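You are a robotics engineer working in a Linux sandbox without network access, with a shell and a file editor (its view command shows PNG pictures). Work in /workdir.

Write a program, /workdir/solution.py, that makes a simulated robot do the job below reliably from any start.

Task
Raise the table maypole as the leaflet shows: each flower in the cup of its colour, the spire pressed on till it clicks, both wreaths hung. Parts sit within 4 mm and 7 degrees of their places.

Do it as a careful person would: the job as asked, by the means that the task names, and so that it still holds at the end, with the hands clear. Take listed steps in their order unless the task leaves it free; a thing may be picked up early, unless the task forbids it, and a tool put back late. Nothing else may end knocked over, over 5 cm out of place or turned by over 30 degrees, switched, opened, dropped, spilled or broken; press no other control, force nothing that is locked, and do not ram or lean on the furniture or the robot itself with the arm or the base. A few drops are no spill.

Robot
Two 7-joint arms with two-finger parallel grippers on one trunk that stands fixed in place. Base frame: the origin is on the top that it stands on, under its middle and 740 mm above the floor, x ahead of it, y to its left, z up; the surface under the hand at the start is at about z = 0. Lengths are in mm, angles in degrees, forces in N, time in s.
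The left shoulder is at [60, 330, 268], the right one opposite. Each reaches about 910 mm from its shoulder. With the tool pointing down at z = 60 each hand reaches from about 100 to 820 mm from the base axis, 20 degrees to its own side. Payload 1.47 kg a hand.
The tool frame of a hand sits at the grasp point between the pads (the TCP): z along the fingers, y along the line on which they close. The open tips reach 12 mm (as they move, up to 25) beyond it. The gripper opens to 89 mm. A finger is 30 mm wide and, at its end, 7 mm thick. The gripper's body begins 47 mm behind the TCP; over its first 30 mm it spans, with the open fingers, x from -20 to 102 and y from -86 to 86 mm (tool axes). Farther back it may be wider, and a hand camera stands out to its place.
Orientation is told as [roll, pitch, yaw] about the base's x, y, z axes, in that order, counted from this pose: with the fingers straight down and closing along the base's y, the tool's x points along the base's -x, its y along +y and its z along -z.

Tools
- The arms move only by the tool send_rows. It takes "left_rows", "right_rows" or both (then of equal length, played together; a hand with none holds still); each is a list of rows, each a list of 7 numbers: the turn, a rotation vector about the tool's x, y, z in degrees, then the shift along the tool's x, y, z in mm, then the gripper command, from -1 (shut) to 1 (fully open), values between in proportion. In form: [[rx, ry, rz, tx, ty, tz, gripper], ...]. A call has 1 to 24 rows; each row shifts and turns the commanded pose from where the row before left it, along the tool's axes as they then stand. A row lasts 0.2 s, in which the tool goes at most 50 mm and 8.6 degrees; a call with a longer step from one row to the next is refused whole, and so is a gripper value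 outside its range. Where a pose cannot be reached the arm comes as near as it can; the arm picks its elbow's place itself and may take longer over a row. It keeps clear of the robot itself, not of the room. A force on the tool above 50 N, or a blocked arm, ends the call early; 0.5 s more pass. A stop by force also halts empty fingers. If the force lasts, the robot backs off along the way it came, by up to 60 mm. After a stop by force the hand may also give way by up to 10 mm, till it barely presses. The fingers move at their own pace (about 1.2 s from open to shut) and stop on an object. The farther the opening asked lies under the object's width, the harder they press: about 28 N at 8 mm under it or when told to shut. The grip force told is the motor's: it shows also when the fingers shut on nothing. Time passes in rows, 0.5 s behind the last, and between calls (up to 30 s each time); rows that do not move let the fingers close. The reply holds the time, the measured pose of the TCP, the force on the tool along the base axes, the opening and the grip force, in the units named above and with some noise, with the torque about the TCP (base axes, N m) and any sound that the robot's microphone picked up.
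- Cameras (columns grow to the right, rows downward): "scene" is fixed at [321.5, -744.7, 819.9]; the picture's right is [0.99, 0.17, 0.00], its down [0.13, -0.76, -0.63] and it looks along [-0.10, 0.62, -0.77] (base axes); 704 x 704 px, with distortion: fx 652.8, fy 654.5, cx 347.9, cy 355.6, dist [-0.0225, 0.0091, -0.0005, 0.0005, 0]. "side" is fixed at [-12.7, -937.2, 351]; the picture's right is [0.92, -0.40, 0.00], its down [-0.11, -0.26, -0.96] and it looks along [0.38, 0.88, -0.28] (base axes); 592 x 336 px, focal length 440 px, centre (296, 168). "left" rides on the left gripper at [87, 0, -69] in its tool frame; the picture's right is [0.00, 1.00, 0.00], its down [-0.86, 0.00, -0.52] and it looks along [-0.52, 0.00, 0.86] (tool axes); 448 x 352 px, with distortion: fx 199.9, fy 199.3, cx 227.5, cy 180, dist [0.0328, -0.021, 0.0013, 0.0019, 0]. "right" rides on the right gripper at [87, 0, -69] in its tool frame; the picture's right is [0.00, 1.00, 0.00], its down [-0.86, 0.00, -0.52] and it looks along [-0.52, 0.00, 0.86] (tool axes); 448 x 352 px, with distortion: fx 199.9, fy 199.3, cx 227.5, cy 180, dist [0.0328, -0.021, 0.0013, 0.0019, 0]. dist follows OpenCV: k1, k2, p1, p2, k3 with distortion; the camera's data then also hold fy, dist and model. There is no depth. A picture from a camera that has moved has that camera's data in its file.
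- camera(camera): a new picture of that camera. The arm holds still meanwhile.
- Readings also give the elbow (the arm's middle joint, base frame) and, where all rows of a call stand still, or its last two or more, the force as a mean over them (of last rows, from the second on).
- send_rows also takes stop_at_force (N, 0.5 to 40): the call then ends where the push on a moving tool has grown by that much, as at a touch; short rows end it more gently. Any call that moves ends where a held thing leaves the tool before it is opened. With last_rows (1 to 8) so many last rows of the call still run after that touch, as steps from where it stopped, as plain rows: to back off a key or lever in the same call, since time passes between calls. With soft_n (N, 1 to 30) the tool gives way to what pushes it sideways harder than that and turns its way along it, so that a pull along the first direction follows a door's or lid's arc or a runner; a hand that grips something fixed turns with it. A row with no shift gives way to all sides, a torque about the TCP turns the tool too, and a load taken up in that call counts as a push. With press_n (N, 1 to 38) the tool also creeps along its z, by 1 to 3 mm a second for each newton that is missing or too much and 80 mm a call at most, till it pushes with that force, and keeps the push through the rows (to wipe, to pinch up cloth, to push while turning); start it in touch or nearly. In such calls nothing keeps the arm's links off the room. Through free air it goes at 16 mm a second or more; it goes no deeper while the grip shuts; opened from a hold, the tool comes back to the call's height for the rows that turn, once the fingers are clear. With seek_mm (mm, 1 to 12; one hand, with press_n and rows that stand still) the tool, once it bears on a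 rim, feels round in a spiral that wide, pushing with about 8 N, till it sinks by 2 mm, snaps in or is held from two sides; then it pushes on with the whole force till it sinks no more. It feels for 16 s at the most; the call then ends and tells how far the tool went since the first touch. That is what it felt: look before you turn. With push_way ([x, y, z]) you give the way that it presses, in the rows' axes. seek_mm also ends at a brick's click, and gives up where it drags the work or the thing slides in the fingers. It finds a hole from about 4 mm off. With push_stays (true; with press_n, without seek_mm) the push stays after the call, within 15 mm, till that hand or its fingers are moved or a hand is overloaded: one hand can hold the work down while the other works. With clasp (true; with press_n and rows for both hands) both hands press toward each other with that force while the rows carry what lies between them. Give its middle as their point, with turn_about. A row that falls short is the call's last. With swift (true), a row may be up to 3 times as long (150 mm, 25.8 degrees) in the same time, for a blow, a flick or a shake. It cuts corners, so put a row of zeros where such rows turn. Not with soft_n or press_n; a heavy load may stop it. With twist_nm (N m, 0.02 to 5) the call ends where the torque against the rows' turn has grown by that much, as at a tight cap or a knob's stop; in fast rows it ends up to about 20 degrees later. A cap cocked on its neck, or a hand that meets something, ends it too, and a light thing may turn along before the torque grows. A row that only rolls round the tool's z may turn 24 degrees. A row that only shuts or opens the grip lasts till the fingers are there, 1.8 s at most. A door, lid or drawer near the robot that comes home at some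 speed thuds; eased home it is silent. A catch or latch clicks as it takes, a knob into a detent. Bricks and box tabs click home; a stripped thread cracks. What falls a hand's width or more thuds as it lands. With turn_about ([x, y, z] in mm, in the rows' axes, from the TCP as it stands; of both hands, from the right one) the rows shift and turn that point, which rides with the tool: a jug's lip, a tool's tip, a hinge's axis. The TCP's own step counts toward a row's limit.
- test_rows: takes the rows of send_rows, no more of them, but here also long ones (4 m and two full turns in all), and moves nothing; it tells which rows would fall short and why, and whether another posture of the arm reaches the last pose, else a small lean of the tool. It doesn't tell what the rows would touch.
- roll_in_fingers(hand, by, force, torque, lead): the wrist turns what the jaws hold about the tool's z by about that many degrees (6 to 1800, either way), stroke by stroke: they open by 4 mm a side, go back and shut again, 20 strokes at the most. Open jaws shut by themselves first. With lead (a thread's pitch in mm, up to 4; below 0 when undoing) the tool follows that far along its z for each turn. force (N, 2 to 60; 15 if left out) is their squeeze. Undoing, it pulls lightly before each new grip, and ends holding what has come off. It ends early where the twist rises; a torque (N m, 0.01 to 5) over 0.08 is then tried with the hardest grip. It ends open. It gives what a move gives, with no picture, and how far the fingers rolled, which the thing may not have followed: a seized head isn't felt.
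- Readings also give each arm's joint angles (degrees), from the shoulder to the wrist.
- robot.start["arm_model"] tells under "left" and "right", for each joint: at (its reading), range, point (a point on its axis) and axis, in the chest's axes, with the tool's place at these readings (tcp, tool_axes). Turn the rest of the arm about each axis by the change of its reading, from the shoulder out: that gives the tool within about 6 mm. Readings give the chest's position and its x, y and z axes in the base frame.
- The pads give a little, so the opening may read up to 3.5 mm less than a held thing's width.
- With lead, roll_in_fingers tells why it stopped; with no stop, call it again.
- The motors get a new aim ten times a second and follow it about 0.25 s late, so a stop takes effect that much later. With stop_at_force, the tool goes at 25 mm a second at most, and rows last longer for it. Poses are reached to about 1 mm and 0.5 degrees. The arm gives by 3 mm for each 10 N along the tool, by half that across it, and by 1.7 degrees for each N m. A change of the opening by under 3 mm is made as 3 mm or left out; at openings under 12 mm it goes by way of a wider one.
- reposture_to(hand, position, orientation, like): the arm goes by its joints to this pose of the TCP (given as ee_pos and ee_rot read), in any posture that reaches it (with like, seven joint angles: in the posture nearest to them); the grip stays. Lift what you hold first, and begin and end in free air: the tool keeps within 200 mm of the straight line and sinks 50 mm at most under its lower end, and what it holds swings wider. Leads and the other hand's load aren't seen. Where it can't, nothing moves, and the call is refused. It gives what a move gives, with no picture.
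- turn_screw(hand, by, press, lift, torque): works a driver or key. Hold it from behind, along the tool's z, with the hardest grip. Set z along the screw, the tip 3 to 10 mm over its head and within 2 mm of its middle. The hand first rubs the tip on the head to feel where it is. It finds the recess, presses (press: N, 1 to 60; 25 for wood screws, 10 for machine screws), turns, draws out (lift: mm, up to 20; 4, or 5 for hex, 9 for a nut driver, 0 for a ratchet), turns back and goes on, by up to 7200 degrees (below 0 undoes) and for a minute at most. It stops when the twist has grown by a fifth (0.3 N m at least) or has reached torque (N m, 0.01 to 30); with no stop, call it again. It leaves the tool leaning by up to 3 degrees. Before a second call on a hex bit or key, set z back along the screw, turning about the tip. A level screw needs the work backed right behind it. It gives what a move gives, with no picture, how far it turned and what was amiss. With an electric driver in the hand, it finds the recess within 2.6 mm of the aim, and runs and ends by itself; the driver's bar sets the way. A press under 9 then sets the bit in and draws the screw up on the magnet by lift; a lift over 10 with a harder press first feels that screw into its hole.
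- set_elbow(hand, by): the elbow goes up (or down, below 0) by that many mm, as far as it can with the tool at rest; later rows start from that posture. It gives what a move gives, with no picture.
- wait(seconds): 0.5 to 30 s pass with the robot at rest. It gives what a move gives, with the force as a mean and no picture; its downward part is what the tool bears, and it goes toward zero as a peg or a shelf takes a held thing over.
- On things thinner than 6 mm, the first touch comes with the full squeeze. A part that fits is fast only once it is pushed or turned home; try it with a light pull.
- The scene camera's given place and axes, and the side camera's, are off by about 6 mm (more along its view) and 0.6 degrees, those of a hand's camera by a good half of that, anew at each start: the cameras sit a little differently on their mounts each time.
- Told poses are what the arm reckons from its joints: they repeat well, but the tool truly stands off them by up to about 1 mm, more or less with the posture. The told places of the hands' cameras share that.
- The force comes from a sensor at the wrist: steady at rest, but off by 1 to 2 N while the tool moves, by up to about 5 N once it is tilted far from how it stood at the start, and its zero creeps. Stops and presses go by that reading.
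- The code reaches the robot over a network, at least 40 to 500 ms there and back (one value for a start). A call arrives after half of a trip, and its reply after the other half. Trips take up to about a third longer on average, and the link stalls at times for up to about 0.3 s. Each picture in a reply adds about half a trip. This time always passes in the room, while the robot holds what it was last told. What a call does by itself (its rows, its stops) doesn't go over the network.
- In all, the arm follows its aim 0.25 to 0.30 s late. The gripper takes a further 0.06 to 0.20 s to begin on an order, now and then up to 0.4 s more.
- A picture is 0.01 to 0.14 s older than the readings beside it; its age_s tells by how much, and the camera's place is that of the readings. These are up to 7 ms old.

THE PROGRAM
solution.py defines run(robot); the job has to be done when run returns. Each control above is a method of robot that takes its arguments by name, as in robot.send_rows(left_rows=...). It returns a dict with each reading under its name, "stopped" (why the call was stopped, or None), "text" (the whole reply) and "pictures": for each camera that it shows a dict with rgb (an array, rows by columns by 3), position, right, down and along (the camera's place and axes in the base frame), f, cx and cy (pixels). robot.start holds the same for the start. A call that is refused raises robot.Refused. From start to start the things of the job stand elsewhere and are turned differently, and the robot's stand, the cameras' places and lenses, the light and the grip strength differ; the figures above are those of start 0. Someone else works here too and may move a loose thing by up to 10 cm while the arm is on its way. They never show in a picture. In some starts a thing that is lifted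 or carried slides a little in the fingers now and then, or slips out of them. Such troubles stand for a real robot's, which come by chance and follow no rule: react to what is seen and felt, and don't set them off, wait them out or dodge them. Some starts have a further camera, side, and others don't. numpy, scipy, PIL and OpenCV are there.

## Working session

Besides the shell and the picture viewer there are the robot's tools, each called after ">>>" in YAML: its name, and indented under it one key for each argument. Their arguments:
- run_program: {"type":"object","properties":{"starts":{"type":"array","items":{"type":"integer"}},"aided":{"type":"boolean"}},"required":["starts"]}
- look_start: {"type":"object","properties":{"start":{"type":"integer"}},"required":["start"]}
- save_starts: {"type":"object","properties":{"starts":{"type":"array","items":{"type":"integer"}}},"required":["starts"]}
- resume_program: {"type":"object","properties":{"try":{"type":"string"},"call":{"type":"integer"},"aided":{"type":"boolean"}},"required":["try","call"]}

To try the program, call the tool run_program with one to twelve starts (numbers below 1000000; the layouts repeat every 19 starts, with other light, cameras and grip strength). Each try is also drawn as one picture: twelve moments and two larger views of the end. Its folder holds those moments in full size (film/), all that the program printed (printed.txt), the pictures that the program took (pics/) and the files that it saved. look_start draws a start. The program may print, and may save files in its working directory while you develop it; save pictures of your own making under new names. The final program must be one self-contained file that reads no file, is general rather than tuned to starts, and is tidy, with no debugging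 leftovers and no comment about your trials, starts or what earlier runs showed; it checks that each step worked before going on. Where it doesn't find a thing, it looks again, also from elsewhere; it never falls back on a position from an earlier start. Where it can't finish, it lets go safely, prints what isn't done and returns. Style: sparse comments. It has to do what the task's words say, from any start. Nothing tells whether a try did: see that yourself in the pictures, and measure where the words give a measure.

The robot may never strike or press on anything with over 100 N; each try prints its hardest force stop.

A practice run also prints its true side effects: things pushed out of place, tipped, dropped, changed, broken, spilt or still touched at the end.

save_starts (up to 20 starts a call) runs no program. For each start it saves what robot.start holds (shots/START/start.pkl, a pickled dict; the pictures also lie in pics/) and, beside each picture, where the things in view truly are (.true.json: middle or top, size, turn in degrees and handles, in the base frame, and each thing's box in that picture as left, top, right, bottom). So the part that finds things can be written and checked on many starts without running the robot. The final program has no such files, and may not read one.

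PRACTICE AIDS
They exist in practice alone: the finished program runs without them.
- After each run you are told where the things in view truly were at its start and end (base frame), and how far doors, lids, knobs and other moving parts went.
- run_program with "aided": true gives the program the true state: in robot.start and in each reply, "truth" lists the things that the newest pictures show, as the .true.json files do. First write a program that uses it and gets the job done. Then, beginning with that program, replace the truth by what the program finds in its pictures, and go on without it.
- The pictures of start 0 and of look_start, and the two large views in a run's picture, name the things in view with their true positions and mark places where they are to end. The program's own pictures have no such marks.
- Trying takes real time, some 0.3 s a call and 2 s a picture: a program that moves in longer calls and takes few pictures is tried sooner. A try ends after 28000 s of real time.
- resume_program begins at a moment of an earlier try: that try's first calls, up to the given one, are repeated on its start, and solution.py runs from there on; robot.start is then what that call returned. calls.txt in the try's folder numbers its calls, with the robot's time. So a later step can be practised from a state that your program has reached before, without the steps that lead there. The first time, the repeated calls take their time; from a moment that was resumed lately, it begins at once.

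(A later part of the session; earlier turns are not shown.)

>>> run_program:
  starts: [39,44,48,51,53,54]
  aided: true

```text
start 39: the program ran to its end; ended at 2708 s after 1686 calls; force stops 0; side effects: none; picture: runs/024_start39/film.png
truly, at the start (base frame, mm): maypole foot middle [319.0, -155.0, 22.0], turned 172.0 degrees; white wooden flower middle [410.0, 138.0, 32.0], turned -31.0 degrees; blue wooden flower middle [289.0, 114.0, 32.0], turned -85.0 degrees; yellow wooden flower middle [223.0, 99.0, 32.0], turned 10.0 degrees; red wooden flower middle [162.0, -25.0, 23.0], turned 5.0 degrees; purple wooden flower middle [274.0, 55.0, 32.0], turned 167.0 degrees; orange wooden flower middle [314.0, 196.0, 32.0], turned 103.0 degrees; pink wooden flower middle [7.0, 227.0, 23.0], turned 132.0 degrees; maypole mast middle [176.0, -468.0, 25.0], turned -180.0 degrees; crossbar middle [245.0, -465.0, 45.0], turned -90.0 degrees; wooden wreath middle [335.0, -410.0, 37.0], turned -90.0 degrees; wooden wreath middle [335.0, -520.0, 37.0], turned -90.0 degrees; maypole spire middle [254.0, 272.0, 19.0], turned -160.0 degrees; maypole leaflet middle [546.0, -165.0, 133.0], turned -90.0 degrees; right fifth garden window middle [780.0, 218.0, 229.0], turned to 0.0 degrees (shut 0.0, open 70.0); flower board middle [290.0, 135.0, 12.0], turned -90.0 degrees
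truly, at the end (base frame, mm): maypole foot middle [328.0, -210.0, 22.0], turned 170.0 degrees; white wooden flower middle [338.0, -153.0, 44.0], turned -130.0 degrees; blue wooden flower middle [289.0, -167.0, 44.0], turned 167.0 degrees; yellow wooden flower middle [269.0, -214.0, 44.0], turned -70.0 degrees; red wooden flower middle [294.0, -257.0, 44.0], turned -69.0 degrees; purple wooden flower middle [343.0, -266.0, 44.0], turned 169.0 degrees; orange wooden flower middle [381.0, -233.0, 44.0], turned 110.0 degrees; pink wooden flower middle [378.0, -183.0, 44.0], turned -11.0 degrees; maypole mast middle [328.0, -210.0, 124.0], turned -10.0 degrees; crossbar middle [328.0, -210.0, 187.0], turned 170.0 degrees; wooden wreath middle [407.0, -224.0, 147.0], turned -10.0 degrees; wooden wreath middle [249.0, -196.0, 147.0], turned -10.0 degrees; maypole spire middle [328.0, -210.0, 253.0], turned 82.0 degrees; pole board middle [290.0, -465.0, 27.0], turned -90.0 degrees; left sixth garden window middle [780.0, -369.0, 229.0], turned to 0.0 degrees (shut 0.0, open 70.0); maypole leaflet middle [546.0, -165.0, 133.0], turned -90.0 degrees
truly, parts that move: right fifth garden window turns from 0 (shut) to 70 (open) degrees: 0 at the start, 0 to 0 on the way, 0 at the end; left sixth garden window turns from 0 (shut) to 70 (open) degrees: 0 at the start, 0 to 0 on the way, 0 at the end; cake box left front ear turns from 90 (shut) to 0 (open) degrees: -0 at the start, -0 to -0 on the way, -0 at the end; cake box left side turns from 90 (shut) to 0 (open) degrees: 0 at the start, 0 to 0 on the way, 0 at the end; cake box front wall turns from 90 (shut) to 0 (open) degrees: -0 at the start, -0 to -0 on the way, -0 at the end
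the white flower slipped from the fingers
the blue flower slipped from the fingers
the red flower slipped from the fingers
the purple flower slipped from the fingers
the white flower slipped from the fingers
the left arm fell short
the purple flower slipped from the fingers
the mast would not go in
the mast would not go in
the mast would not go in
the mast would not go in
The maypole stands.

start 44: the program ran to its end; ended at 1576 s after 1134 calls; force stops 0; side effects: none; picture: runs/024_start44/film.png
truly, at the start (base frame, mm): maypole foot middle [391.0, -67.0, 22.0], turned 172.0 degrees; white wooden flower middle [413.0, 281.0, 32.0], turned -171.0 degrees; blue wooden flower middle [321.0, 242.0, 32.0], turned 5.0 degrees; yellow wooden flower middle [416.0, 154.0, 32.0], turned -80.0 degrees; red wooden flower middle [273.0, 210.0, 32.0], turned -99.0 degrees; purple wooden flower middle [301.0, 115.0, 32.0], turned 27.0 degrees; orange wooden flower middle [466.0, 195.0, 32.0], turned 24.0 degrees; pink wooden flower middle [156.0, 142.0, 23.0], turned 155.0 degrees; maypole mast middle [286.0, -359.0, 25.0], turned 179.0 degrees; crossbar middle [355.0, -357.0, 45.0], turned -91.0 degrees; wooden wreath middle [446.0, -304.0, 37.0], turned -91.0 degrees; wooden wreath middle [444.0, -414.0, 37.0], turned -91.0 degrees; maypole spire middle [521.0, 297.0, 19.0], turned 29.0 degrees; flower board middle [412.0, 242.0, 12.0], turned -91.0 degrees; maypole leaflet middle [662.0, -64.0, 133.0], turned -91.0 degrees; pole board middle [400.0, -358.0, 27.0], turned -91.0 degrees
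truly, at the end (base frame, mm): maypole foot middle [391.0, -67.0, 22.0], turned 172.0 degrees; white wooden flower middle [399.0, -9.0, 44.0], turned 172.0 degrees; blue wooden flower middle [351.0, -25.0, 44.0], turned -68.0 degrees; yellow wooden flower middle [333.0, -72.0, 44.0], turned 52.0 degrees; red wooden flower middle [358.0, -115.0, 44.0], turned -128.0 degrees; purple wooden flower middle [408.0, -123.0, 44.0], turned 52.0 degrees; orange wooden flower middle [445.0, -88.0, 44.0], turned -6.0 degrees; pink wooden flower middle [441.0, -37.0, 44.0], turned 172.0 degrees; maypole mast middle [391.0, -67.0, 124.0], turned -11.0 degrees; crossbar middle [391.0, -67.0, 187.0], turned 172.0 degrees; wooden wreath middle [470.0, -78.0, 147.0], turned -9.0 degrees; wooden wreath middle [313.0, -55.0, 147.0], turned -8.0 degrees; maypole spire middle [391.0, -67.0, 253.0], turned 40.0 degrees; pole board middle [400.0, -359.0, 27.0], turned -91.0 degrees; flower board middle [412.0, 242.0, 12.0], turned -91.0 degrees
truly, parts that move: right fifth garden window turns from 0 (shut) to 70 (open) degrees: 0 at the start, 0 to 0 on the way, 0 at the end; cake box front wall turns from 90 (shut) to 0 (open) degrees: -0 at the start, -0 to -0 on the way, -0 at the end; cake box left back ear turns from 90 (shut) to 0 (open) degrees: 0 at the start, 0 to 0 on the way, 0 at the end; cake box lid turns from 90 (shut) to 0 (open) degrees: 0 at the start, 0 to 0 on the way, 0 at the end; left sixth garden window turns from 0 (shut) to 70 (open) degrees: 0 at the start, 0 to 0 on the way, 0 at the end
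the white flower slipped from the fingers
the fingers missed the yellow flower
the orange flower slipped from the fingers
the yellow flower slipped from the fingers
the yellow flower slipped from the fingers
The maypole stands.

start 48: the program ran to its end; ended at 1607 s after 1197 calls; force stops 1, the hardest at 57 N; side effects: none; picture: runs/024_start48/film.png
truly, at the start (base frame, mm): maypole foot middle [412.0, -136.0, 22.0], turned -73.0 degrees; white wooden flower middle [423.0, 271.0, 32.0], turned -2.0 degrees; blue wooden flower middle [326.0, 170.0, 32.0], turned -41.0 degrees; yellow wooden flower middle [343.0, 60.0, 32.0], turned -74.0 degrees; red wooden flower middle [256.0, 327.0, 32.0], turned -88.0 degrees; purple wooden flower middle [280.0, 95.0, 32.0], turned -90.0 degrees; orange wooden flower middle [491.0, 335.0, 23.0], turned 144.0 degrees; pink wooden flower middle [334.0, 275.0, 32.0], turned -17.0 degrees; maypole mast middle [276.0, -418.0, 25.0], turned -180.0 degrees; crossbar middle [345.0, -415.0, 45.0], turned -90.0 degrees; wooden wreath middle [435.0, -360.0, 37.0], turned -90.0 degrees; wooden wreath middle [435.0, -470.0, 37.0], turned -90.0 degrees; maypole spire middle [533.0, 217.0, 18.0], turned 15.0 degrees; flower board middle [390.0, 185.0, 12.0], turned -90.0 degrees; maypole leaflet middle [646.0, -115.0, 133.0], turned -90.0 degrees; pole board middle [390.0, -415.0, 27.0], turned -90.0 degrees
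truly, at the end (base frame, mm): maypole foot middle [391.0, -134.0, 22.0], turned -75.0 degrees; white wooden flower middle [335.0, -149.0, 44.0], turned 46.0 degrees; blue wooden flower middle [368.0, -187.0, 44.0], turned 105.0 degrees; yellow wooden flower middle [418.0, -186.0, 44.0], turned -75.0 degrees; red wooden flower middle [448.0, -145.0, 44.0], turned -76.0 degrees; purple wooden flower middle [436.0, -97.0, 44.0], turned -76.0 degrees; orange wooden flower middle [390.0, -76.0, 44.0], turned -135.0 degrees; pink wooden flower middle [345.0, -99.0, 44.0], turned -16.0 degrees; maypole mast middle [391.0, -134.0, 124.0], turned 106.0 degrees; crossbar middle [391.0, -134.0, 187.0], turned -75.0 degrees; wooden wreath middle [372.0, -58.0, 147.0], turned -75.0 degrees; wooden wreath middle [413.0, -212.0, 147.0], turned -75.0 degrees; maypole spire middle [392.0, -134.0, 253.0], turned 66.0 degrees; pole board middle [390.0, -415.0, 27.0], turned -90.0 degrees; flower board middle [390.0, 185.0, 12.0], turned -90.0 degrees
truly, parts that move: left sixth garden window turns from 0 (shut) to 70 (open) degrees: 0 at the start, 0 to 0 on the way, 0 at the end; right fifth garden window turns from 0 (shut) to 70 (open) degrees: 0 at the start, 0 to 0 on the way, 0 at the end; cake box back wall turns from 90 (shut) to 0 (open) degrees: -0 at the start, -0 to -0 on the way, -0 at the end; cake box left front ear turns from 90 (shut) to 0 (open) degrees: -0 at the start, -0 to -0 on the way, -0 at the end; cake box left side turns from 90 (shut) to 0 (open) degrees: 0 at the start, 0 to 0 on the way, 0 at the end; left fifth garden window turns from 0 (shut) to 70 (open) degrees: 0 at the start, 0 to 0 on the way, 0 at the end
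the white flower slipped from the fingers
the fingers missed the blue flower
the orange flower slipped from the fingers
the pink flower slipped from the fingers
the right arm fell short
the right arm was stopped: stopped in row 16 (right hand): the force on the tool passed its limit at 57 N (the readings are from after the stop); the commanded pose is now the measured one
The maypole stands.

start 51: the program ran to its end; ended at 2258 s after 1742 calls; force stops 1, the hardest at 67 N; side effects: none; picture: runs/024_start51/film.png
truly, at the start (base frame, mm): maypole foot middle [328.0, -64.0, 22.0], turned 172.0 degrees; white wooden flower middle [477.0, 173.0, 32.0], turned -162.0 degrees; blue wooden flower middle [280.0, 205.0, 32.0], turned -90.0 degrees; yellow wooden flower middle [311.0, 140.0, 32.0], turned 134.0 degrees; red wooden flower middle [172.0, 78.0, 23.0], turned -162.0 degrees; purple wooden flower middle [324.0, 231.0, 32.0], turned -170.0 degrees; orange wooden flower middle [535.0, 255.0, 32.0], turned -97.0 degrees; pink wooden flower middle [328.0, 274.0, 32.0], turned -76.0 degrees; maypole mast middle [276.0, -368.0, 25.0], turned -180.0 degrees; crossbar middle [345.0, -365.0, 45.0], turned -90.0 degrees; wooden wreath middle [435.0, -310.0, 37.0], turned -90.0 degrees; wooden wreath middle [435.0, -420.0, 37.0], turned -90.0 degrees; maypole spire middle [482.0, 319.0, 19.0], turned -113.0 degrees; flower board middle [390.0, 235.0, 12.0], turned -90.0 degrees; maypole leaflet middle [646.0, -65.0, 133.0], turned -90.0 degrees; pole board middle [390.0, -365.0, 27.0], turned -90.0 degrees
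truly, at the end (base frame, mm): maypole foot middle [368.0, -66.0, 22.0], turned 173.0 degrees; white wooden flower middle [375.0, -9.0, 44.0], turned -126.0 degrees; blue wooden flower middle [328.0, -25.0, 44.0], turned -127.0 degrees; yellow wooden flower middle [310.0, -72.0, 44.0], turned 56.0 degrees; red wooden flower middle [337.0, -115.0, 44.0], turned 55.0 degrees; purple wooden flower middle [387.0, -121.0, 44.0], turned 170.0 degrees; orange wooden flower middle [423.0, -86.0, 44.0], turned -67.0 degrees; pink wooden flower middle [418.0, -36.0, 44.0], turned -127.0 degrees; maypole mast middle [368.0, -67.0, 124.0], turned -7.0 degrees; crossbar middle [368.0, -66.0, 187.0], turned 173.0 degrees; wooden wreath middle [446.0, -76.0, 147.0], turned -7.0 degrees; wooden wreath middle [288.0, -57.0, 147.0], turned 6.0 degrees; maypole spire middle [368.0, -67.0, 253.0], turned 170.0 degrees; pole board middle [390.0, -365.0, 27.0], turned -90.0 degrees; flower board middle [390.0, 235.0, 12.0], turned -90.0 degrees
truly, parts that move: cake box back wall turns from 90 (shut) to 0 (open) degrees: -0 at the start, -0 to -0 on the way, -0 at the end; right fifth garden window turns from 0 (shut) to 70 (open) degrees: 0 at the start, 0 to 0 on the way, 0 at the end; cake box left front ear turns from 90 (shut) to 0 (open) degrees: -0 at the start, -0 to -0 on the way, -0 at the end; cake box left back ear turns from 90 (shut) to 0 (open) degrees: 0 at the start, 0 to 0 on the way, 0 at the end; cake box left side turns from 90 (shut) to 0 (open) degrees: 0 at the start, 0 to 0 on the way, 0 at the end; left sixth garden window turns from 0 (shut) to 70 (open) degrees: 0 at the start, 0 to 0 on the way, 0 at the end
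the white flower slipped from the fingers
the blue flower slipped from the fingers
the red flower slipped from the fingers
the orange flower slipped from the fingers
the left arm was stopped: stopped in row 4 (left hand): the force on the tool passed its limit at 67 N (the readings are from after the stop); the commanded pose is now the measured one
the crossbar would not go in
the crossbar would not go in
the crossbar would not go in
the crossbar would not go in
the crossbar would not go in
the crossbar would not go in
the crossbar would not go in
Not done: wreath

start 53: the program ran to its end; ended at 2252 s after 1326 calls; force stops 0; side effects: none; picture: runs/024_start53/film.png
truly, at the start (base frame, mm): maypole foot middle [400.0, -168.0, 22.0], turned 46.0 degrees; white wooden flower middle [488.0, 186.0, 32.0], turned -84.0 degrees; blue wooden flower middle [387.0, 97.0, 32.0], turned -55.0 degrees; yellow wooden flower middle [309.0, 32.0, 32.0], turned 29.0 degrees; red wooden flower middle [180.0, 55.0, 23.0], turned 169.0 degrees; purple wooden flower middle [417.0, 38.0, 32.0], turned -19.0 degrees; orange wooden flower middle [428.0, 246.0, 32.0], turned 128.0 degrees; pink wooden flower middle [80.0, 214.0, 23.0], turned 156.0 degrees; maypole mast middle [276.0, -468.0, 25.0], turned -180.0 degrees; crossbar middle [345.0, -465.0, 45.0], turned -90.0 degrees; wooden wreath middle [435.0, -410.0, 37.0], turned -90.0 degrees; wooden wreath middle [435.0, -520.0, 37.0], turned -90.0 degrees; maypole spire middle [470.0, 127.0, 19.0], turned 28.0 degrees; flower board middle [390.0, 135.0, 12.0], turned -90.0 degrees; maypole leaflet middle [646.0, -165.0, 133.0], turned -90.0 degrees; pole board middle [390.0, -465.0, 27.0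], turned -90.0 degrees
truly, at the end (base frame, mm): maypole foot middle [362.0, -169.0, 22.0], turned 43.0 degrees; white wooden flower middle [401.0, -211.0, 44.0], turned -76.0 degrees; blue wooden flower middle [420.0, -164.0, 44.0], turned -17.0 degrees; yellow wooden flower middle [394.0, -120.0, 44.0], turned 45.0 degrees; red wooden flower middle [345.0, -112.0, 44.0], turned 162.0 degrees; purple wooden flower middle [308.0, -147.0, 44.0], turned -17.0 degrees; orange wooden flower middle [310.0, -198.0, 44.0], turned 102.0 degrees; pink wooden flower middle [353.0, -226.0, 44.0], turned -77.0 degrees; maypole mast middle [362.0, -168.0, 124.0], turned -137.0 degrees; crossbar middle [361.0, -168.0, 187.0], turned 43.0 degrees; wooden wreath middle [302.0, -224.0, 147.0], turned -137.0 degrees; wooden wreath middle [421.0, -113.0, 147.0], turned -139.0 degrees; maypole spire middle [362.0, -168.0, 253.0], turned 44.0 degrees; pole board middle [390.0, -465.0, 27.0], turned -90.0 degrees
truly, parts that move: left sixth garden window turns from 0 (shut) to 70 (open) degrees: 0 at the start, 0 to 0 on the way, 0 at the end; right fifth garden window turns from 0 (shut) to 70 (open) degrees: 0 at the start, 0 to 0 on the way, 0 at the end; cake box front wall turns from 90 (shut) to 0 (open) degrees: -0 at the start, -0 to -0 on the way, -0 at the end; cake box left side turns from 90 (shut) to 0 (open) degrees: 0 at the start, 0 to 0 on the way, 0 at the end
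the blue flower slipped from the fingers
the purple flower slipped from the fingers
the pink flower slipped from the fingers
the right arm fell short
The maypole stands.

start 54: the program ran to its end; ended at 3696 s after 2105 calls; force stops 0; side effects: none; picture: runs/024_start54/film.png
truly, at the start (base frame, mm): maypole foot middle [271.0, -32.0, 22.0], turned -167.0 degrees; white wooden flower middle [358.0, 394.0, 32.0], turned -50.0 degrees; blue wooden flower middle [283.0, 191.0, 32.0], turned -45.0 degrees; yellow wooden flower middle [367.0, 190.0, 32.0], turned -158.0 degrees; red wooden flower middle [257.0, 409.0, 32.0], turned 149.0 degrees; purple wooden flower middle [356.0, 291.0, 32.0], turned 118.0 degrees; orange wooden flower middle [412.0, 304.0, 32.0], turned -144.0 degrees; pink wooden flower middle [38.0, 235.0, 23.0], turned -23.0 degrees; maypole mast middle [226.0, -318.0, 25.0], turned -180.0 degrees; crossbar middle [295.0, -315.0, 45.0], turned -90.0 degrees; wooden wreath middle [385.0, -260.0, 37.0], turned -90.0 degrees; wooden wreath middle [385.0, -370.0, 37.0], turned -90.0 degrees; maypole spire middle [472.0, 249.0, 19.0], turned 31.0 degrees; maypole leaflet middle [596.0, -15.0, 133.0], turned -90.0 degrees; flower board middle [340.0, 285.0, 12.0], turned -90.0 degrees; pole board middle [340.0, -315.0, 27.0], turned -90.0 degrees
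truly, at the end (base frame, mm): maypole foot middle [271.0, -32.0, 22.0], turned -167.0 degrees; white wooden flower middle [257.0, 24.0, 44.0], turned -108.0 degrees; blue wooden flower middle [218.0, -7.0, 44.0], turned -48.0 degrees; yellow wooden flower middle [219.0, -57.0, 44.0], turned 132.0 degrees; red wooden flower middle [113.0, 389.0, 9.0], turned 100.0 degrees; purple wooden flower middle [307.0, -78.0, 44.0], turned 73.0 degrees; orange wooden flower middle [329.0, -32.0, 44.0], turned -167.0 degrees; pink wooden flower middle [307.0, 13.0, 44.0], turned 73.0 degrees; maypole mast middle [226.0, -318.0, 25.0], turned -180.0 degrees; crossbar middle [295.0, -315.0, 45.0], turned -90.0 degrees; wooden wreath middle [385.0, -260.0, 37.0], turned -90.0 degrees; wooden wreath middle [385.0, -370.0, 37.0], turned -90.0 degrees; maypole spire middle [472.0, 249.0, 19.0], turned 31.0 degrees; pole board middle [340.0, -315.0, 27.0], turned -90.0 degrees; flower board middle [340.0, 285.0, 12.0], turned -90.0 degrees
truly, parts that move: left sixth garden window turns from 0 (shut) to 70 (open) degrees: 0 at the start, 0 to 0 on the way, 0 at the end; right fifth garden window turns from 0 (shut) to 70 (open) degrees: 0 at the start, 0 to 0 on the way, 0 at the end
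the yellow flower slipped from the fingers
the red flower slipped from the fingers
no way to take the pink flower
no way to take the red flower
no way to take the red flower
no way to take the red flower
no way to take the red flower
no way to take the red flower
no way to take the red flower
no way to take the red flower
no way to take the red flower
no way to take the red flower
no way to take the red flower
no way to take the red flower
no way to take the red flower
no way to take the red flower
no way to take the red flower
no way to take the red flower
no way to take the red flower
no way to take the red flower
no way to take the red flower
no way to take the red flower
no way to take the red flower
no way to take the red flower
Not done: red flower, mast, crossbar, spire, wreath, wreath, the spire's click
```

```bash
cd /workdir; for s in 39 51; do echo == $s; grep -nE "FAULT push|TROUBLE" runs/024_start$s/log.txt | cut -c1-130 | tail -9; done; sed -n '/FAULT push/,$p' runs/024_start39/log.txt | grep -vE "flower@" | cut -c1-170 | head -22
```

```text
== 39
91:  630  108 #380 TROUBLE in work the purple flower slipped from the fingers
138:  856  130 #519 TROUBLE in work the white flower slipped from the fingers
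169: 1098  145 #647 TROUBLE in grasp the left arm fell short
192: 1209  168 #707 TROUBLE in grasp the purple flower slipped from the fingers
360: 1896  264 #1129 TROUBLE in work the mast would not go in
377: 1991  276 #1209 TROUBLE in work the mast would not go in
394: 2081  288 #1286 TROUBLE in work the mast would not go in
410: 2170  299 #1368 TROUBLE in work the mast would not go in
467: 2433  330 #1517 FAULT push foot None [1. 0. 0.] 39.14619091095911
== 51
211:  926  163 #683 FAULT push foot 26 [1. 0. 0.] 41.986945081756105
213:  934  163 #686 TROUBLE in work the left arm was stopped: stopped in row 4 (left hand): the force on the tool passed its limit
241: 1038  184 #789 TROUBLE in work the crossbar would not go in
257: 1104  197 #856 TROUBLE in work the crossbar would not go in
273: 1165  208 #922 TROUBLE in work the crossbar would not go in
289: 1227  219 #989 TROUBLE in work the crossbar would not go in
305: 1288  230 #1059 TROUBLE in work the crossbar would not go in
321: 1350  240 #1125 TROUBLE in work the crossbar would not go in
337: 1412  252 #1192 TROUBLE in work the crossbar would not go in
 2433  330 #1517 FAULT push foot None [1. 0. 0.] 39.14619091095911
 2448  332 #1527   regain [0.4 0.7 0.6] 0.48096093793464945
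 2448  334 #1527   refit [296, 294, 295] 0.58/389 foot@[ 328. -211.   22.] err[-0.2 -1.4 -0. ] tilt 0.1/0 yaw 170/170.0 [0.2 0. ]
 2448  334 #1527   refit [296, 294, 295] 0.56/204 mast@[ 328. -211.  124.] err[-0.  -0.9 -0.1] tilt 0.2/0 yaw 170/-10.0 [0.2 0.2]
 2448  334 #1527   refit [296, 294, 295] 0.65/544 crossbar@[ 329. -210.  187.] err[ 0.6 -0.5 -0. ] tilt 0.9/0 yaw 171/171.0 [1.4 0.7]
 2448  334 #1527   refit [296, 294, 295] 0.68/152 spire@[ 326. -211.  282.] err[0.5 0.3 0.9] tilt 0.6/0 yaw -70/83.0 [1.1 0.2]
 2448  334 #1527   miss True [ 2.2  0.5 27.5] [ 0.2 -0.3  0.4]
 2460  334 #1534    creep False [-0.1  0.3 -0.2]
 2464  334 #1535   push True [ 331.3 -189.1  284.3  -59.2    7.4   82.5] [ 0.4 -0.9  0.2]
 2464  335 #1537   refit [298, 297] 0.56/227 foot@[ 328. -211.   22.] err[-0.  -1.2 -0. ] tilt 0.1/0 yaw 170/170.0 [0.6 0. ]
 2464  335 #1537   refit [298, 297] 0.42/52 mast@[ 328. -211.  124.] err[-0.  -0.1  1. ] tilt 0.4/0 yaw 170/-10.0 [0.  0.2]
 2464  335 #1537   refit [298, 297] 0.73/271 crossbar@[ 329. -211.  186.] err[0.  0.1 0.5] tilt 2.3/0 yaw 171/171.0 [1.7 1.3]
 2464  335 #1537   refit [298, 297] 0.71/58 spire@[ 329. -212.  254.] err[1.1 0.5 0.2] tilt 0.5/0 yaw -70/82.0 [1.2 1. ]
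 2464  335 #1537   miss True [-0.8  0.2 -0.3] [-0.5  0.6  0. ]
 2468  335 #1538    press 9 {'rows': 5} [ 332.  -190.2  284.2]
 2469  335 #1539    press 14 {'rows': 5} [ 333.  -191.   283.6]
 2470  335 #1540    press 1.5 {} [ 332.1 -189.8  284.2]
 2476  336 #1545   refit [299, 300] 0.58/242 foot@[ 328. -211.   22.] err[ 0.1 -1.4 -0.1] tilt 0.1/0 yaw 170/170.0 [0.3 0. ]
 2476  336 #1545   refit [299, 300] 0.30/108 mast@[ 329. -211.  124.] err[ 0.7 -0.3 -0.1] tilt 0.4/0 yaw 170/-10.0 [0.1 0.1]
 2476  336 #1545   refit [299, 300] 0.75/388 crossbar@[ 329. -211.  187.] err[ 0.9  0.1 -0.4] tilt 1.0/0 yaw 170/170.0 [1.5 1.3]
 2476  336 #1545   refit [299, 300] 0.70/96 spire@[ 330. -211.  255.] err[ 1.5 -0.3 -0.5] tilt 0.3/0 yaw 170/82.0 [0.5 0.1]
 2476  336 #1545 DONE spire [-0.1  0.2  0.1] [-0.1  0.1 -0. ]
```

```bash
cd /workdir && ls && ls runs | tail -20 && wc -l src/*.py && cat lg.sh
```

```text
build.py
calib.py
d1.txt
d2.txt
dd.sh
dev.py
dry.py
dry2.py
dry3.py
e1.py
e2.py
e3.py
e4.py
e5.py
e6.py
ed.py
kin0.py
lg.sh
lib.py
mont.py
p1.py
pics
replay.py
runs
shots
solution.py
src
start0
t1.py
t10.py
t11.py
t12.py
t13.py
t14.py
t15.py
t16.py
t17.py
t18.py
t19.py
t2.py
t20.py
t21.py
t22.py
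t23.py
t24.py
t25.py
t26.py
t27.py
t28.py
t29.py
t3.py
t30.py
t31.py
t32.py
t33.py
t34.py
t4.py
t5.py
t6.py
t7.py
t8.py
t9.py
tools_truth.py
v
vis.py
020_start6
021_start6
022_start21
022_start26
022_start31
022_start35
022_start36
022_start37
023_start38
023_start42
023_start43
023_start46
023_start47
023_start49
024_start39
024_start44
024_start48
024_start51
024_start53
024_start54
   204 src/10_geometry.py
    91 src/20_kit.py
   411 src/30_motion.py
   284 src/40_sight.py
   286 src/50_parts.py
   290 src/60_scene.py
   372 src/70_job.py
    98 src/90_mech.py
    76 src/91_wreath.py
    45 src/92_data.py
    35 src/93_probe.py
    74 src/95_log.py
    19 src/96_fault.py
    36 src/97_fault.py
    40 src/base0.py
  2361 total
#!/bin/bash
# usage: lg.sh RUN [pattern]
for d in runs/$1*; do echo "== $d $(tail -1 $d/log.txt | cut -c1-18)"; grep -E "${2:-TROUBLE|REVIEW|TRUED|LAID|heard|stopped|Error|False \[[0-9]+,|no look|retrace}" $d/log.txt | cut -c1-${3:-260}; done
```

```bash
cd /workdir && cat src/70_job.py
```

```text
# ---------------------------------------------------------------- the job

ATTEMPTS = 16
PLAY = 14.0
HOVER, RETREAT = shift(z=55), shift(z=-48)
PLINTHS = plinth_shape()
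# Where a peg feels for its hole, round the place that was measured.
TRIALS = np.vstack([(0, 0, 0), circle(0.9, 0, 5)[[0, 2, 4, 1, 3]]])
Grip = collections.namedtuple("Grip", "cost pose lift width opening")


class Job:
    def __init__(self, robot):
        self.rig = Rig(robot)
        self.scene = Scene(self.rig)
        self.explored = self.clicked = False

    def steps(self, part, seat, in_hand):
        """The tool's poses along the part's route, the last at its site."""
        return [part.site() @ shift(*offset) @ seat @ inv(in_hand) for offset in part.route + [(0, 0, 0)]]

    def seat_options(self, part, in_hand, width):
        routes = np.array([self.steps(part, seat, in_hand) for seat in part.seats])
        routes = routes[routes[:, -1, 2, 2] < 0.15]
        if not len(routes):
            return []
        poses = np.concatenate([routes, (routes[:, 1:] + routes[:, :-1]) / 2, routes[:, -1:] @ shift(z=-25)], axis=1)
        gaps = hand_gap(poses, width + PLAY, self.scene.solids(part)).min(axis=1)
        costs = 8 * np.maximum(0, 14 - gaps) + np.maximum(0, angle(routes[:, 0, :3, 2], -Z) - 35)
        return [(cost, route[0], [*route[1:], route[-1] @ RETREAT])
                for cost, route, gap in zip(costs, routes, gaps) if gap > 2]

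    def aside_options(self, part, in_hand, width):
        """Ways to lay the held part on a free stretch of the table or the flower board, not too near the trunk."""
        solids, board, balls = self.scene.solids(part), self.scene.flower_board, part.balls(np.eye(4))
        lie = part.lie(in_hand)
        lie[:3, 3] = -put(lie, balls[:, :3]).mean(axis=0)
        lie[2, 3] -= put(lie, balls[:, :3])[:, 2].min()
        spots = np.vstack([lattice(range(160, 480, 40), range(-520, 521, 40), [0]),
                           put(board.pose, lattice(range(-80, 81, 40), (30, 65, 100), [BOARD_TOP]))])
        poses = np.array([frame(spot) @ turn(Z, yaw) @ lie for spot in spots for yaw in range(0, 360, 45)])
        shadows, heights = spread(poses, balls) * (1, 1, 0) + (0, 0, 100), np.repeat(spots[:, 2], 8)
        room = np.empty(len(poses))
        for z in (0, BOARD_TOP):
            taller = [s.at(shift(z=100 - s.T[2, 3])) for s in solids if s.T[2, 3] + s.reach[2] > z + 1]
            room[np.abs(heights - z) < 1] = clearance(shadows[np.abs(heights - z) < 1], 0, taller, 45)
        costs = 3 * (45 - room) + 0.15 * np.linalg.norm(poses[:, :2, 3] - (360, part.home[1, 3] / 2), axis=1)
        costs += np.maximum(0, 300 - poses[:, 0, 3] - 100 * poses[:, 0, 2]) + self.rig.dice.uniform(0, 60, len(poses))
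        best = [i for i in np.argsort(costs)[:40] if room[i] > 12]
        drop = np.clip(-hand_gap([lie @ inv(in_hand)], width, [])[0], 0, 10)
        return [(costs[i] + 10 * drop, HOVER @ T, [shift(z=drop) @ T]) for i, T in zip(best, poses[best] @ inv(in_hand))
                if hand_gap([shift(z=drop + 3) @ T], width + PLAY, solids)[0] > 2]

    def grip_options(self, arm, part):
        """For each hold that the fingers can get at, its best grip; after failures, chance has a growing say."""
        fixed, loose, balls, grips = self.scene.fixed(), self.scene.loose(part), part.balls(part.pose), []
        for width, choices in part.grips():
            poses, found = part.pose @ np.array([G for _, G in choices]), []
            for slant in (0, 2):
                lift = 55 * unit(Z - slant * poses[0, :3, 2])
                rises = np.array([frame(share * lift) for share in np.linspace(0, 1, 5)])
                if slant and (found or clearance(spread(rises[1:], balls), 0, fixed + loose).min() < 0):
                    break
                for play in np.minimum((PLAY, 7.0), FULL_OPEN - width):
                    hard, soft, own = (hand_gap(rises[:, None] @ poses, width + play, solids)
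                                       for solids in (fixed, loose, part.solids()))
                    above, soft, own = hard[-1], soft.min(axis=0), own.min(axis=0)
                    hard = np.minimum(hard.min(axis=0), hand_gap(poses, width, fixed))
                    costs = [c for c, _ in choices] + 10 * np.maximum(0, 3 - hard) + np.maximum(0, 12 - soft) ** 2
                    costs += 10 * np.maximum(0, -hand_gap(poses, width + play, PLINTHS)) + 4 * (PLAY - play)
                    free = np.flatnonzero((above > 8) & (hard > 0.6) & (soft > -1.5) & (own > 1.5))
                    found += [Grip(costs[k], poses[k], rises[-1], width, width + play)
                              for k in free if not arm.is_barred(poses[k])]
            whim = self.rig.dice.uniform(0, 80) * max(0, part.tries - 1)
            grips += [grip._replace(cost=grip.cost + whim) for grip in sorted(found, key=lambda grip: grip.cost)[:1]]
        return grips

    def plan_grip(self, arm, part, onward, rounds):
        """The path and the grip that serve best both for taking the part and for where it goes, or None."""
        grips, tried, plans = self.grip_options(arm, part), set(), []
        options = [(g.cost, g.lift @ g.pose, [g.pose, g.lift @ g.pose]) for g in grips]
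        widest, solids = max([g.opening for g in grips], default=0), self.scene.solids(part)
        for i, path, whole, cost, joints in arm.ways(options, self.scene.solids(), widest):
            if len(tried) > (12 if plans else 40) or plans and cost > min(p[0] for p in plans) - 40:
                break
            if (i, joints[6] > 0) not in tried:
                tried.add((i, joints[6] > 0))
                in_hand, width = inv(grips[i].pose) @ part.pose, grips[i].width
                if onward:
                    goals, lifted = onward(part, in_hand, width), (options[i][1], joints)
                    ways = arm.ways(goals, solids, width, part.balls(in_hand), lifted, rounds)
                    cost += next((way[3] for way in ways), np.inf)
                if np.isfinite(cost) and arm.can_follow(whole, grips[i].opening):
                    plans.append((cost, path, grips[i]))
        return min(plans, key=lambda p: p[0])[1:] if plans else None

    def approach(self, arm, part, onward):
        """Brings the open fingers over the part; returns the grip, or None if the arm has no way to one."""
        for _ in range(5):
            plan = self.plan_grip(arm, part, onward, 1)
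            if plan is None:
                self.scene.park(arm)
                plan = self.plan_grip(arm, part, onward, 3)
            if plan is None:
                break
            path, grip = plan
            arm.grip(grip.opening)
            arm.follow(path)
            arm.trail.append(path)
            if arm.can_follow(arm.line(grip.pose)):
                return grip
            arm.barred.append(grip.pose)
        return None

    def grasp(self, arm, part, onward=None):
        """Grips the part, and lifts it if it is to go somewhere; tells whether the arm has a way to do so."""
        part.home = part.pose
        grip = self.approach(arm, part, onward)
        if grip is None:
            return False
        in_hand = inv(grip.pose) @ part.pose
        guess = Guess(part.shape, part.pose, (0.8, 0.8, 0.3, 0.3, 0.3, 1))
        fit([guess], [self.scene.snap(arm)], self.scene.solids(part), reaches=(3, 1.5, 1))
        if guess.match < 0.35:
            raise Trouble(f"the {part.name} is not under the hand")
        part.pose, goal = guess.pose, guess.pose @ inv(in_hand)
        arm.creep(goal)
        if apart(arm.pose, goal)[0] > 3:
            arm.barred.append(grip.pose)
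            arm.move(grip.lift @ goal)
            raise Trouble(f"the fingers could not get to the {part.name}")
        arm.grip(0)
        if not max(1.5, grip.width - 4) < arm.width < grip.width + 3:
            arm.grip(grip.opening)
            arm.move(grip.lift @ goal)
            raise Trouble(f"the fingers missed the {part.name}")
        in_hand[[0, 2], 3] = (inv(arm.pose) @ part.pose)[[0, 2], 3]
        arm.load, part.in_hand, part.width = part, in_hand, grip.width
        if onward:
            arm.move(grip.lift @ goal, size=12.0)
        return True

    def let_go(self, arm):
        part = arm.unload()
        arm.grip(part.width + 3, rows=4)
        arm.grip(part.width + PLAY)
        arm.move(arm.aim @ RETREAT, size=12.0)

    def lay_aside(self, arm):
        part = arm.load
        self.scene.park(self.rig.other(arm))
        options = self.aside_options(part, part.in_hand, part.width)
        options.append((200, HOVER @ part.home @ inv(part.in_hand), [part.home @ inv(part.in_hand)]))
        i = arm.travel(options, self.scene.solids(), rounds=5)
        arm.feel(shift(z=-arm.aim[2, 3]) @ arm.aim if i is None else shift(z=-10) @ options[i][2][0], 4)
        self.let_go(arm)

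    def measure(self, arm, views, thorough=False):
        """Measures the held part and its site, with the hand's own camera and the other views given."""
        part, scene = arm.load, self.scene
        part.pose, views = arm.pose @ part.in_hand, [scene.snap(arm)] + views
        if thorough and len(views) > 1:
            scene.regain(arm, views, part)
        guesses = scene.refit(arm, views, part)
        part.in_hand = inv(arm.pose) @ part.pose
        if guesses[scene.foot].total > 150 and guesses[scene.foot].match < 0.3:
            arm.feel(HOVER @ arm.aim, size=5.0)
            scene.review()
            if not part.base.seated:
                raise Trouble(f"the {part.base.name} is no longer in place")
            return False
        return min(guesses[part].match, guesses[part.base].match) > 0.35

    def watch(self, arm):
        """The other hand's views of the held part and its site."""
        part, other, site = arm.load, self.rig.other(arm), arm.load.site()
        part.pose = arm.pose @ part.in_hand
        marks = part.marks()
        marks = marks[np.argsort(np.linalg.norm(marks - site[:3, 3], axis=1))[:6]]
        sink = put(site, (0, 0, 0)) - put(site, part.route[0])
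        back = sink - 45 * arm.pose[:3, 2]
        room = part.solids() + placed(arm.solids(), frame(sink)) + placed(arm.solids(), frame(back))
        return self.scene.look_at(other, np.vstack([marks, put(site, lattice([0], [0], (14, 18, 22, 26)))]), 2, 190,
                                  (10, 25, 40), [part.base], room)

    def set_in(self, arm):
        """Brings the held part to its site."""
        part, other = arm.load, self.rig.other(arm)
        watched = not isinstance(part, Flower) or part.home[2, 2] < 0.9
        for attempt in range(6):
            options = self.seat_options(part, part.in_hand, part.width)
            if arm.travel(options, self.scene.solids()) is None:
                self.scene.park(other)
                if arm.travel(options, self.scene.solids(), rounds=8) is None:
                    break
            seen = self.measure(arm, self.watch(arm) if watched else [], watched)
            steps = self.steps(part, part.seat(part.site()), part.in_hand)
            if seen and np.all(np.array(apart(arm.pose, steps[0])) < ((12, 8) if watched else (4, 4))):
                if self.push_home(arm, steps, 1 + attempt % 3 / 2):
                    self.measure(arm, [self.scene.snap(other)] if watched else [])
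                    if part.is_in():
                        return
                arm.move(*steps[-2::-1], size=10.0)
            watched = True
        raise Trouble(f"the {part.name} would not go in")

    def push_home(self, arm, steps, scatter):
        """Follows the route and tells whether the part got to its end."""
        hover, entry, goal = steps
        up = unit(entry[:3, 3] - goal[:3, 3])
        arm.move(hover, size=10.0)
        if isinstance(arm.load, Wreath):
            return not arm.creep(entry) and not (arm.feel(goal, 4, 1.5) and apart(arm.pose, goal)[0] > 6)
        for trial in TRIALS:
            arm.creep(frame(scatter * trial) @ entry, 0.35)
            arm.feel(frame(((goal[:3, 3] - arm.pose[:3, 3]) @ up - 3) * up) @ arm.aim, 4, 1.5)
            if (arm.pose[:3, 3] - goal[:3, 3]) @ up < 6:
                return True
            arm.move(frame(8 * up) @ entry)
        return False

    def press_spire(self, arm, forces):
        """Presses along the mast, each time harder, till the spire clicks."""
        down = -self.scene.mast.pose[:3, 2]
        for force in forces:
            if "snap" not in self.rig.sounds:
                arm.press(down, force, rows=5)
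        self.clicked = "snap" in self.rig.sounds
        arm.press(down, 1.5)

    def press_from_above(self):
        """Presses the spire home with the tips of the shut fingers."""
        scene, spire = self.scene, self.scene.spire
        for arm in scene.free_arms(spire.middle()):
            scene.park(self.rig.other(arm))
            scene.refit(arm, scene.look_at(arm, spire.marks(), 3, 200, (25, 40), [spire]))
            top = put(spire.pose, (0, 0, SPIRE_LENGTH + tip_reach(0)))
            tips = [looking_down(top, yaw) for yaw in range(0, 360, 30)]
            arm.grip(0)
            i = arm.travel([(0, shift(z=25) @ T, [T]) for T in tips], scene.solids())
            if i is not None:
                arm.creep(shift(z=4) @ tips[i])
                if arm.feel(shift(z=-12) @ arm.aim, 3, 1.5):
                    self.press_spire(arm, (15, 25, 32, 38))
                arm.move(shift(z=40) @ tips[i], size=12.0)
                break
        if not self.clicked:
            raise Trouble("the spire has not clicked")

    def straighten(self, arm):
        """Eases the held part to where it belongs when the pole stands true."""
        part = arm.load
        site = part.true_site()
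        goal = site @ part.seat(site)
        goal[2, 3] = part.pose[2, 3] + 0.3
        if part.is_near(site, 20, 32):
            arm.creep(goal @ inv(part.in_hand), 0.5)

    def true_up(self, part):
        for arm in self.scene.free_arms(part.middle()):
            self.scene.park(self.rig.other(arm))
            self.scene.refit(arm, self.scene.look_at(arm, part.marks(), 3, 230, (30, 45, 60), [part]), part)
            if self.grasp(arm, part):
                self.straighten(arm)
                return self.let_go(arm)

    def confirm(self, arm, part):
        """Checks that the part has stayed at its site."""
        scene = self.scene
        part.seated = True
        views = [scene.snap(arm)] + ([] if isinstance(part, Flower) else [scene.snap(self.rig.other(arm))])
        if scene.refit(arm, views, part)[part].match < 0.35 or not part.is_in():
            scene.review()
        if not part.seated:
            raise Trouble(f"the {part.name} did not stay")

    def fetch(self, part, onward):
        """Takes the part up, unless it turns out to be at its site; returns the arm that holds it, or None."""
        for arm in self.scene.free_arms(part.middle()):
            if self.scene.inspect(arm, part):
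                part.seated = part.is_in()
                if part.seated:
                    break
                if self.grasp(arm, part, onward):
                    return arm
        return None

    def install(self, part):
        scene = self.scene
        part.tries += 1
        if part.pose is None:
            scene.hunt(part)
        arm = self.fetch(part, self.seat_options)
        if not arm and not part.seated and (helper := self.fetch(part, self.aside_options)):
            self.lay_aside(helper)
            arm = self.fetch(part, self.seat_options)
        if part.seated:
            return
        if not arm:
            raise Trouble(f"no way to take the {part.name}")
        self.rig.sounds = ""
        self.set_in(arm)
        if part is scene.bar:
            self.straighten(arm)
        if part is scene.spire:
            self.press_spire(arm, (9, 14))
        self.let_go(arm)
        self.confirm(arm, part)

    def look_over(self, built):
        """Checks that these parts are in place, and sets right what stands askew."""
        scene = self.scene
        for last in (False, False, False, True):
            scene.review()
            if not all(part.seated for part in built):
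                raise Trouble("a part has come off")
            askew = [p for p in scene.flowers if not p.is_near(p.site(), 3.5, 4)]
            if scene.bar.seated:
                askew += [p for p in scene.wreaths if not p.is_near(p.site(), 3.5, 5.5)]
                if not all(p.is_near(p.true_site(), 3, 5.5) for p in [scene.bar] + scene.wreaths):
                    askew.append(scene.bar)
            if last or not askew:
                return
            for part in askew:
                self.true_up(part)

    def recover(self):
        """Empties the hands and sees how things stand."""
        for arm in (self.rig.left, self.rig.right):
            if arm.load:
                self.lay_aside(arm)
        self.scene.review()

    def work(self):
        scene = self.scene
        if self.explored:
            self.recover()
        else:
            scene.explore()
            self.explored = True
        for stage in scene.stages:
            for part in sorted(stage, key=lambda part: part.tries):
                if not part.seated:
                    self.install(part)
            if scene.spire in stage and not self.clicked:
                self.press_from_above()
            if stage is scene.flowers and not scene.mast.tries:
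                self.look_over(stage)
        self.look_over(scene.parts)

    def wind_up(self):
        for arm in (self.rig.left, self.rig.right):
            with contextlib.suppress(Trouble, self.rig.robot.Refused):
                if arm.load:
                    self.lay_aside(arm)
                self.scene.park(arm)
        undone = [p.name for p in self.scene.parts if not (p.seated and p.is_near(p.site(), 4, 7))]
        if not self.clicked:
            undone.append("the spire's click")
        print("Not done: " + ", ".join(undone) if undone else "The maypole stands.")


def run(robot):
    job = Job(robot)
    for _ in range(ATTEMPTS):
        try:
            job.work()
            break
        except (Trouble, robot.Refused) as trouble:
            print(trouble)
    job.wind_up()
```

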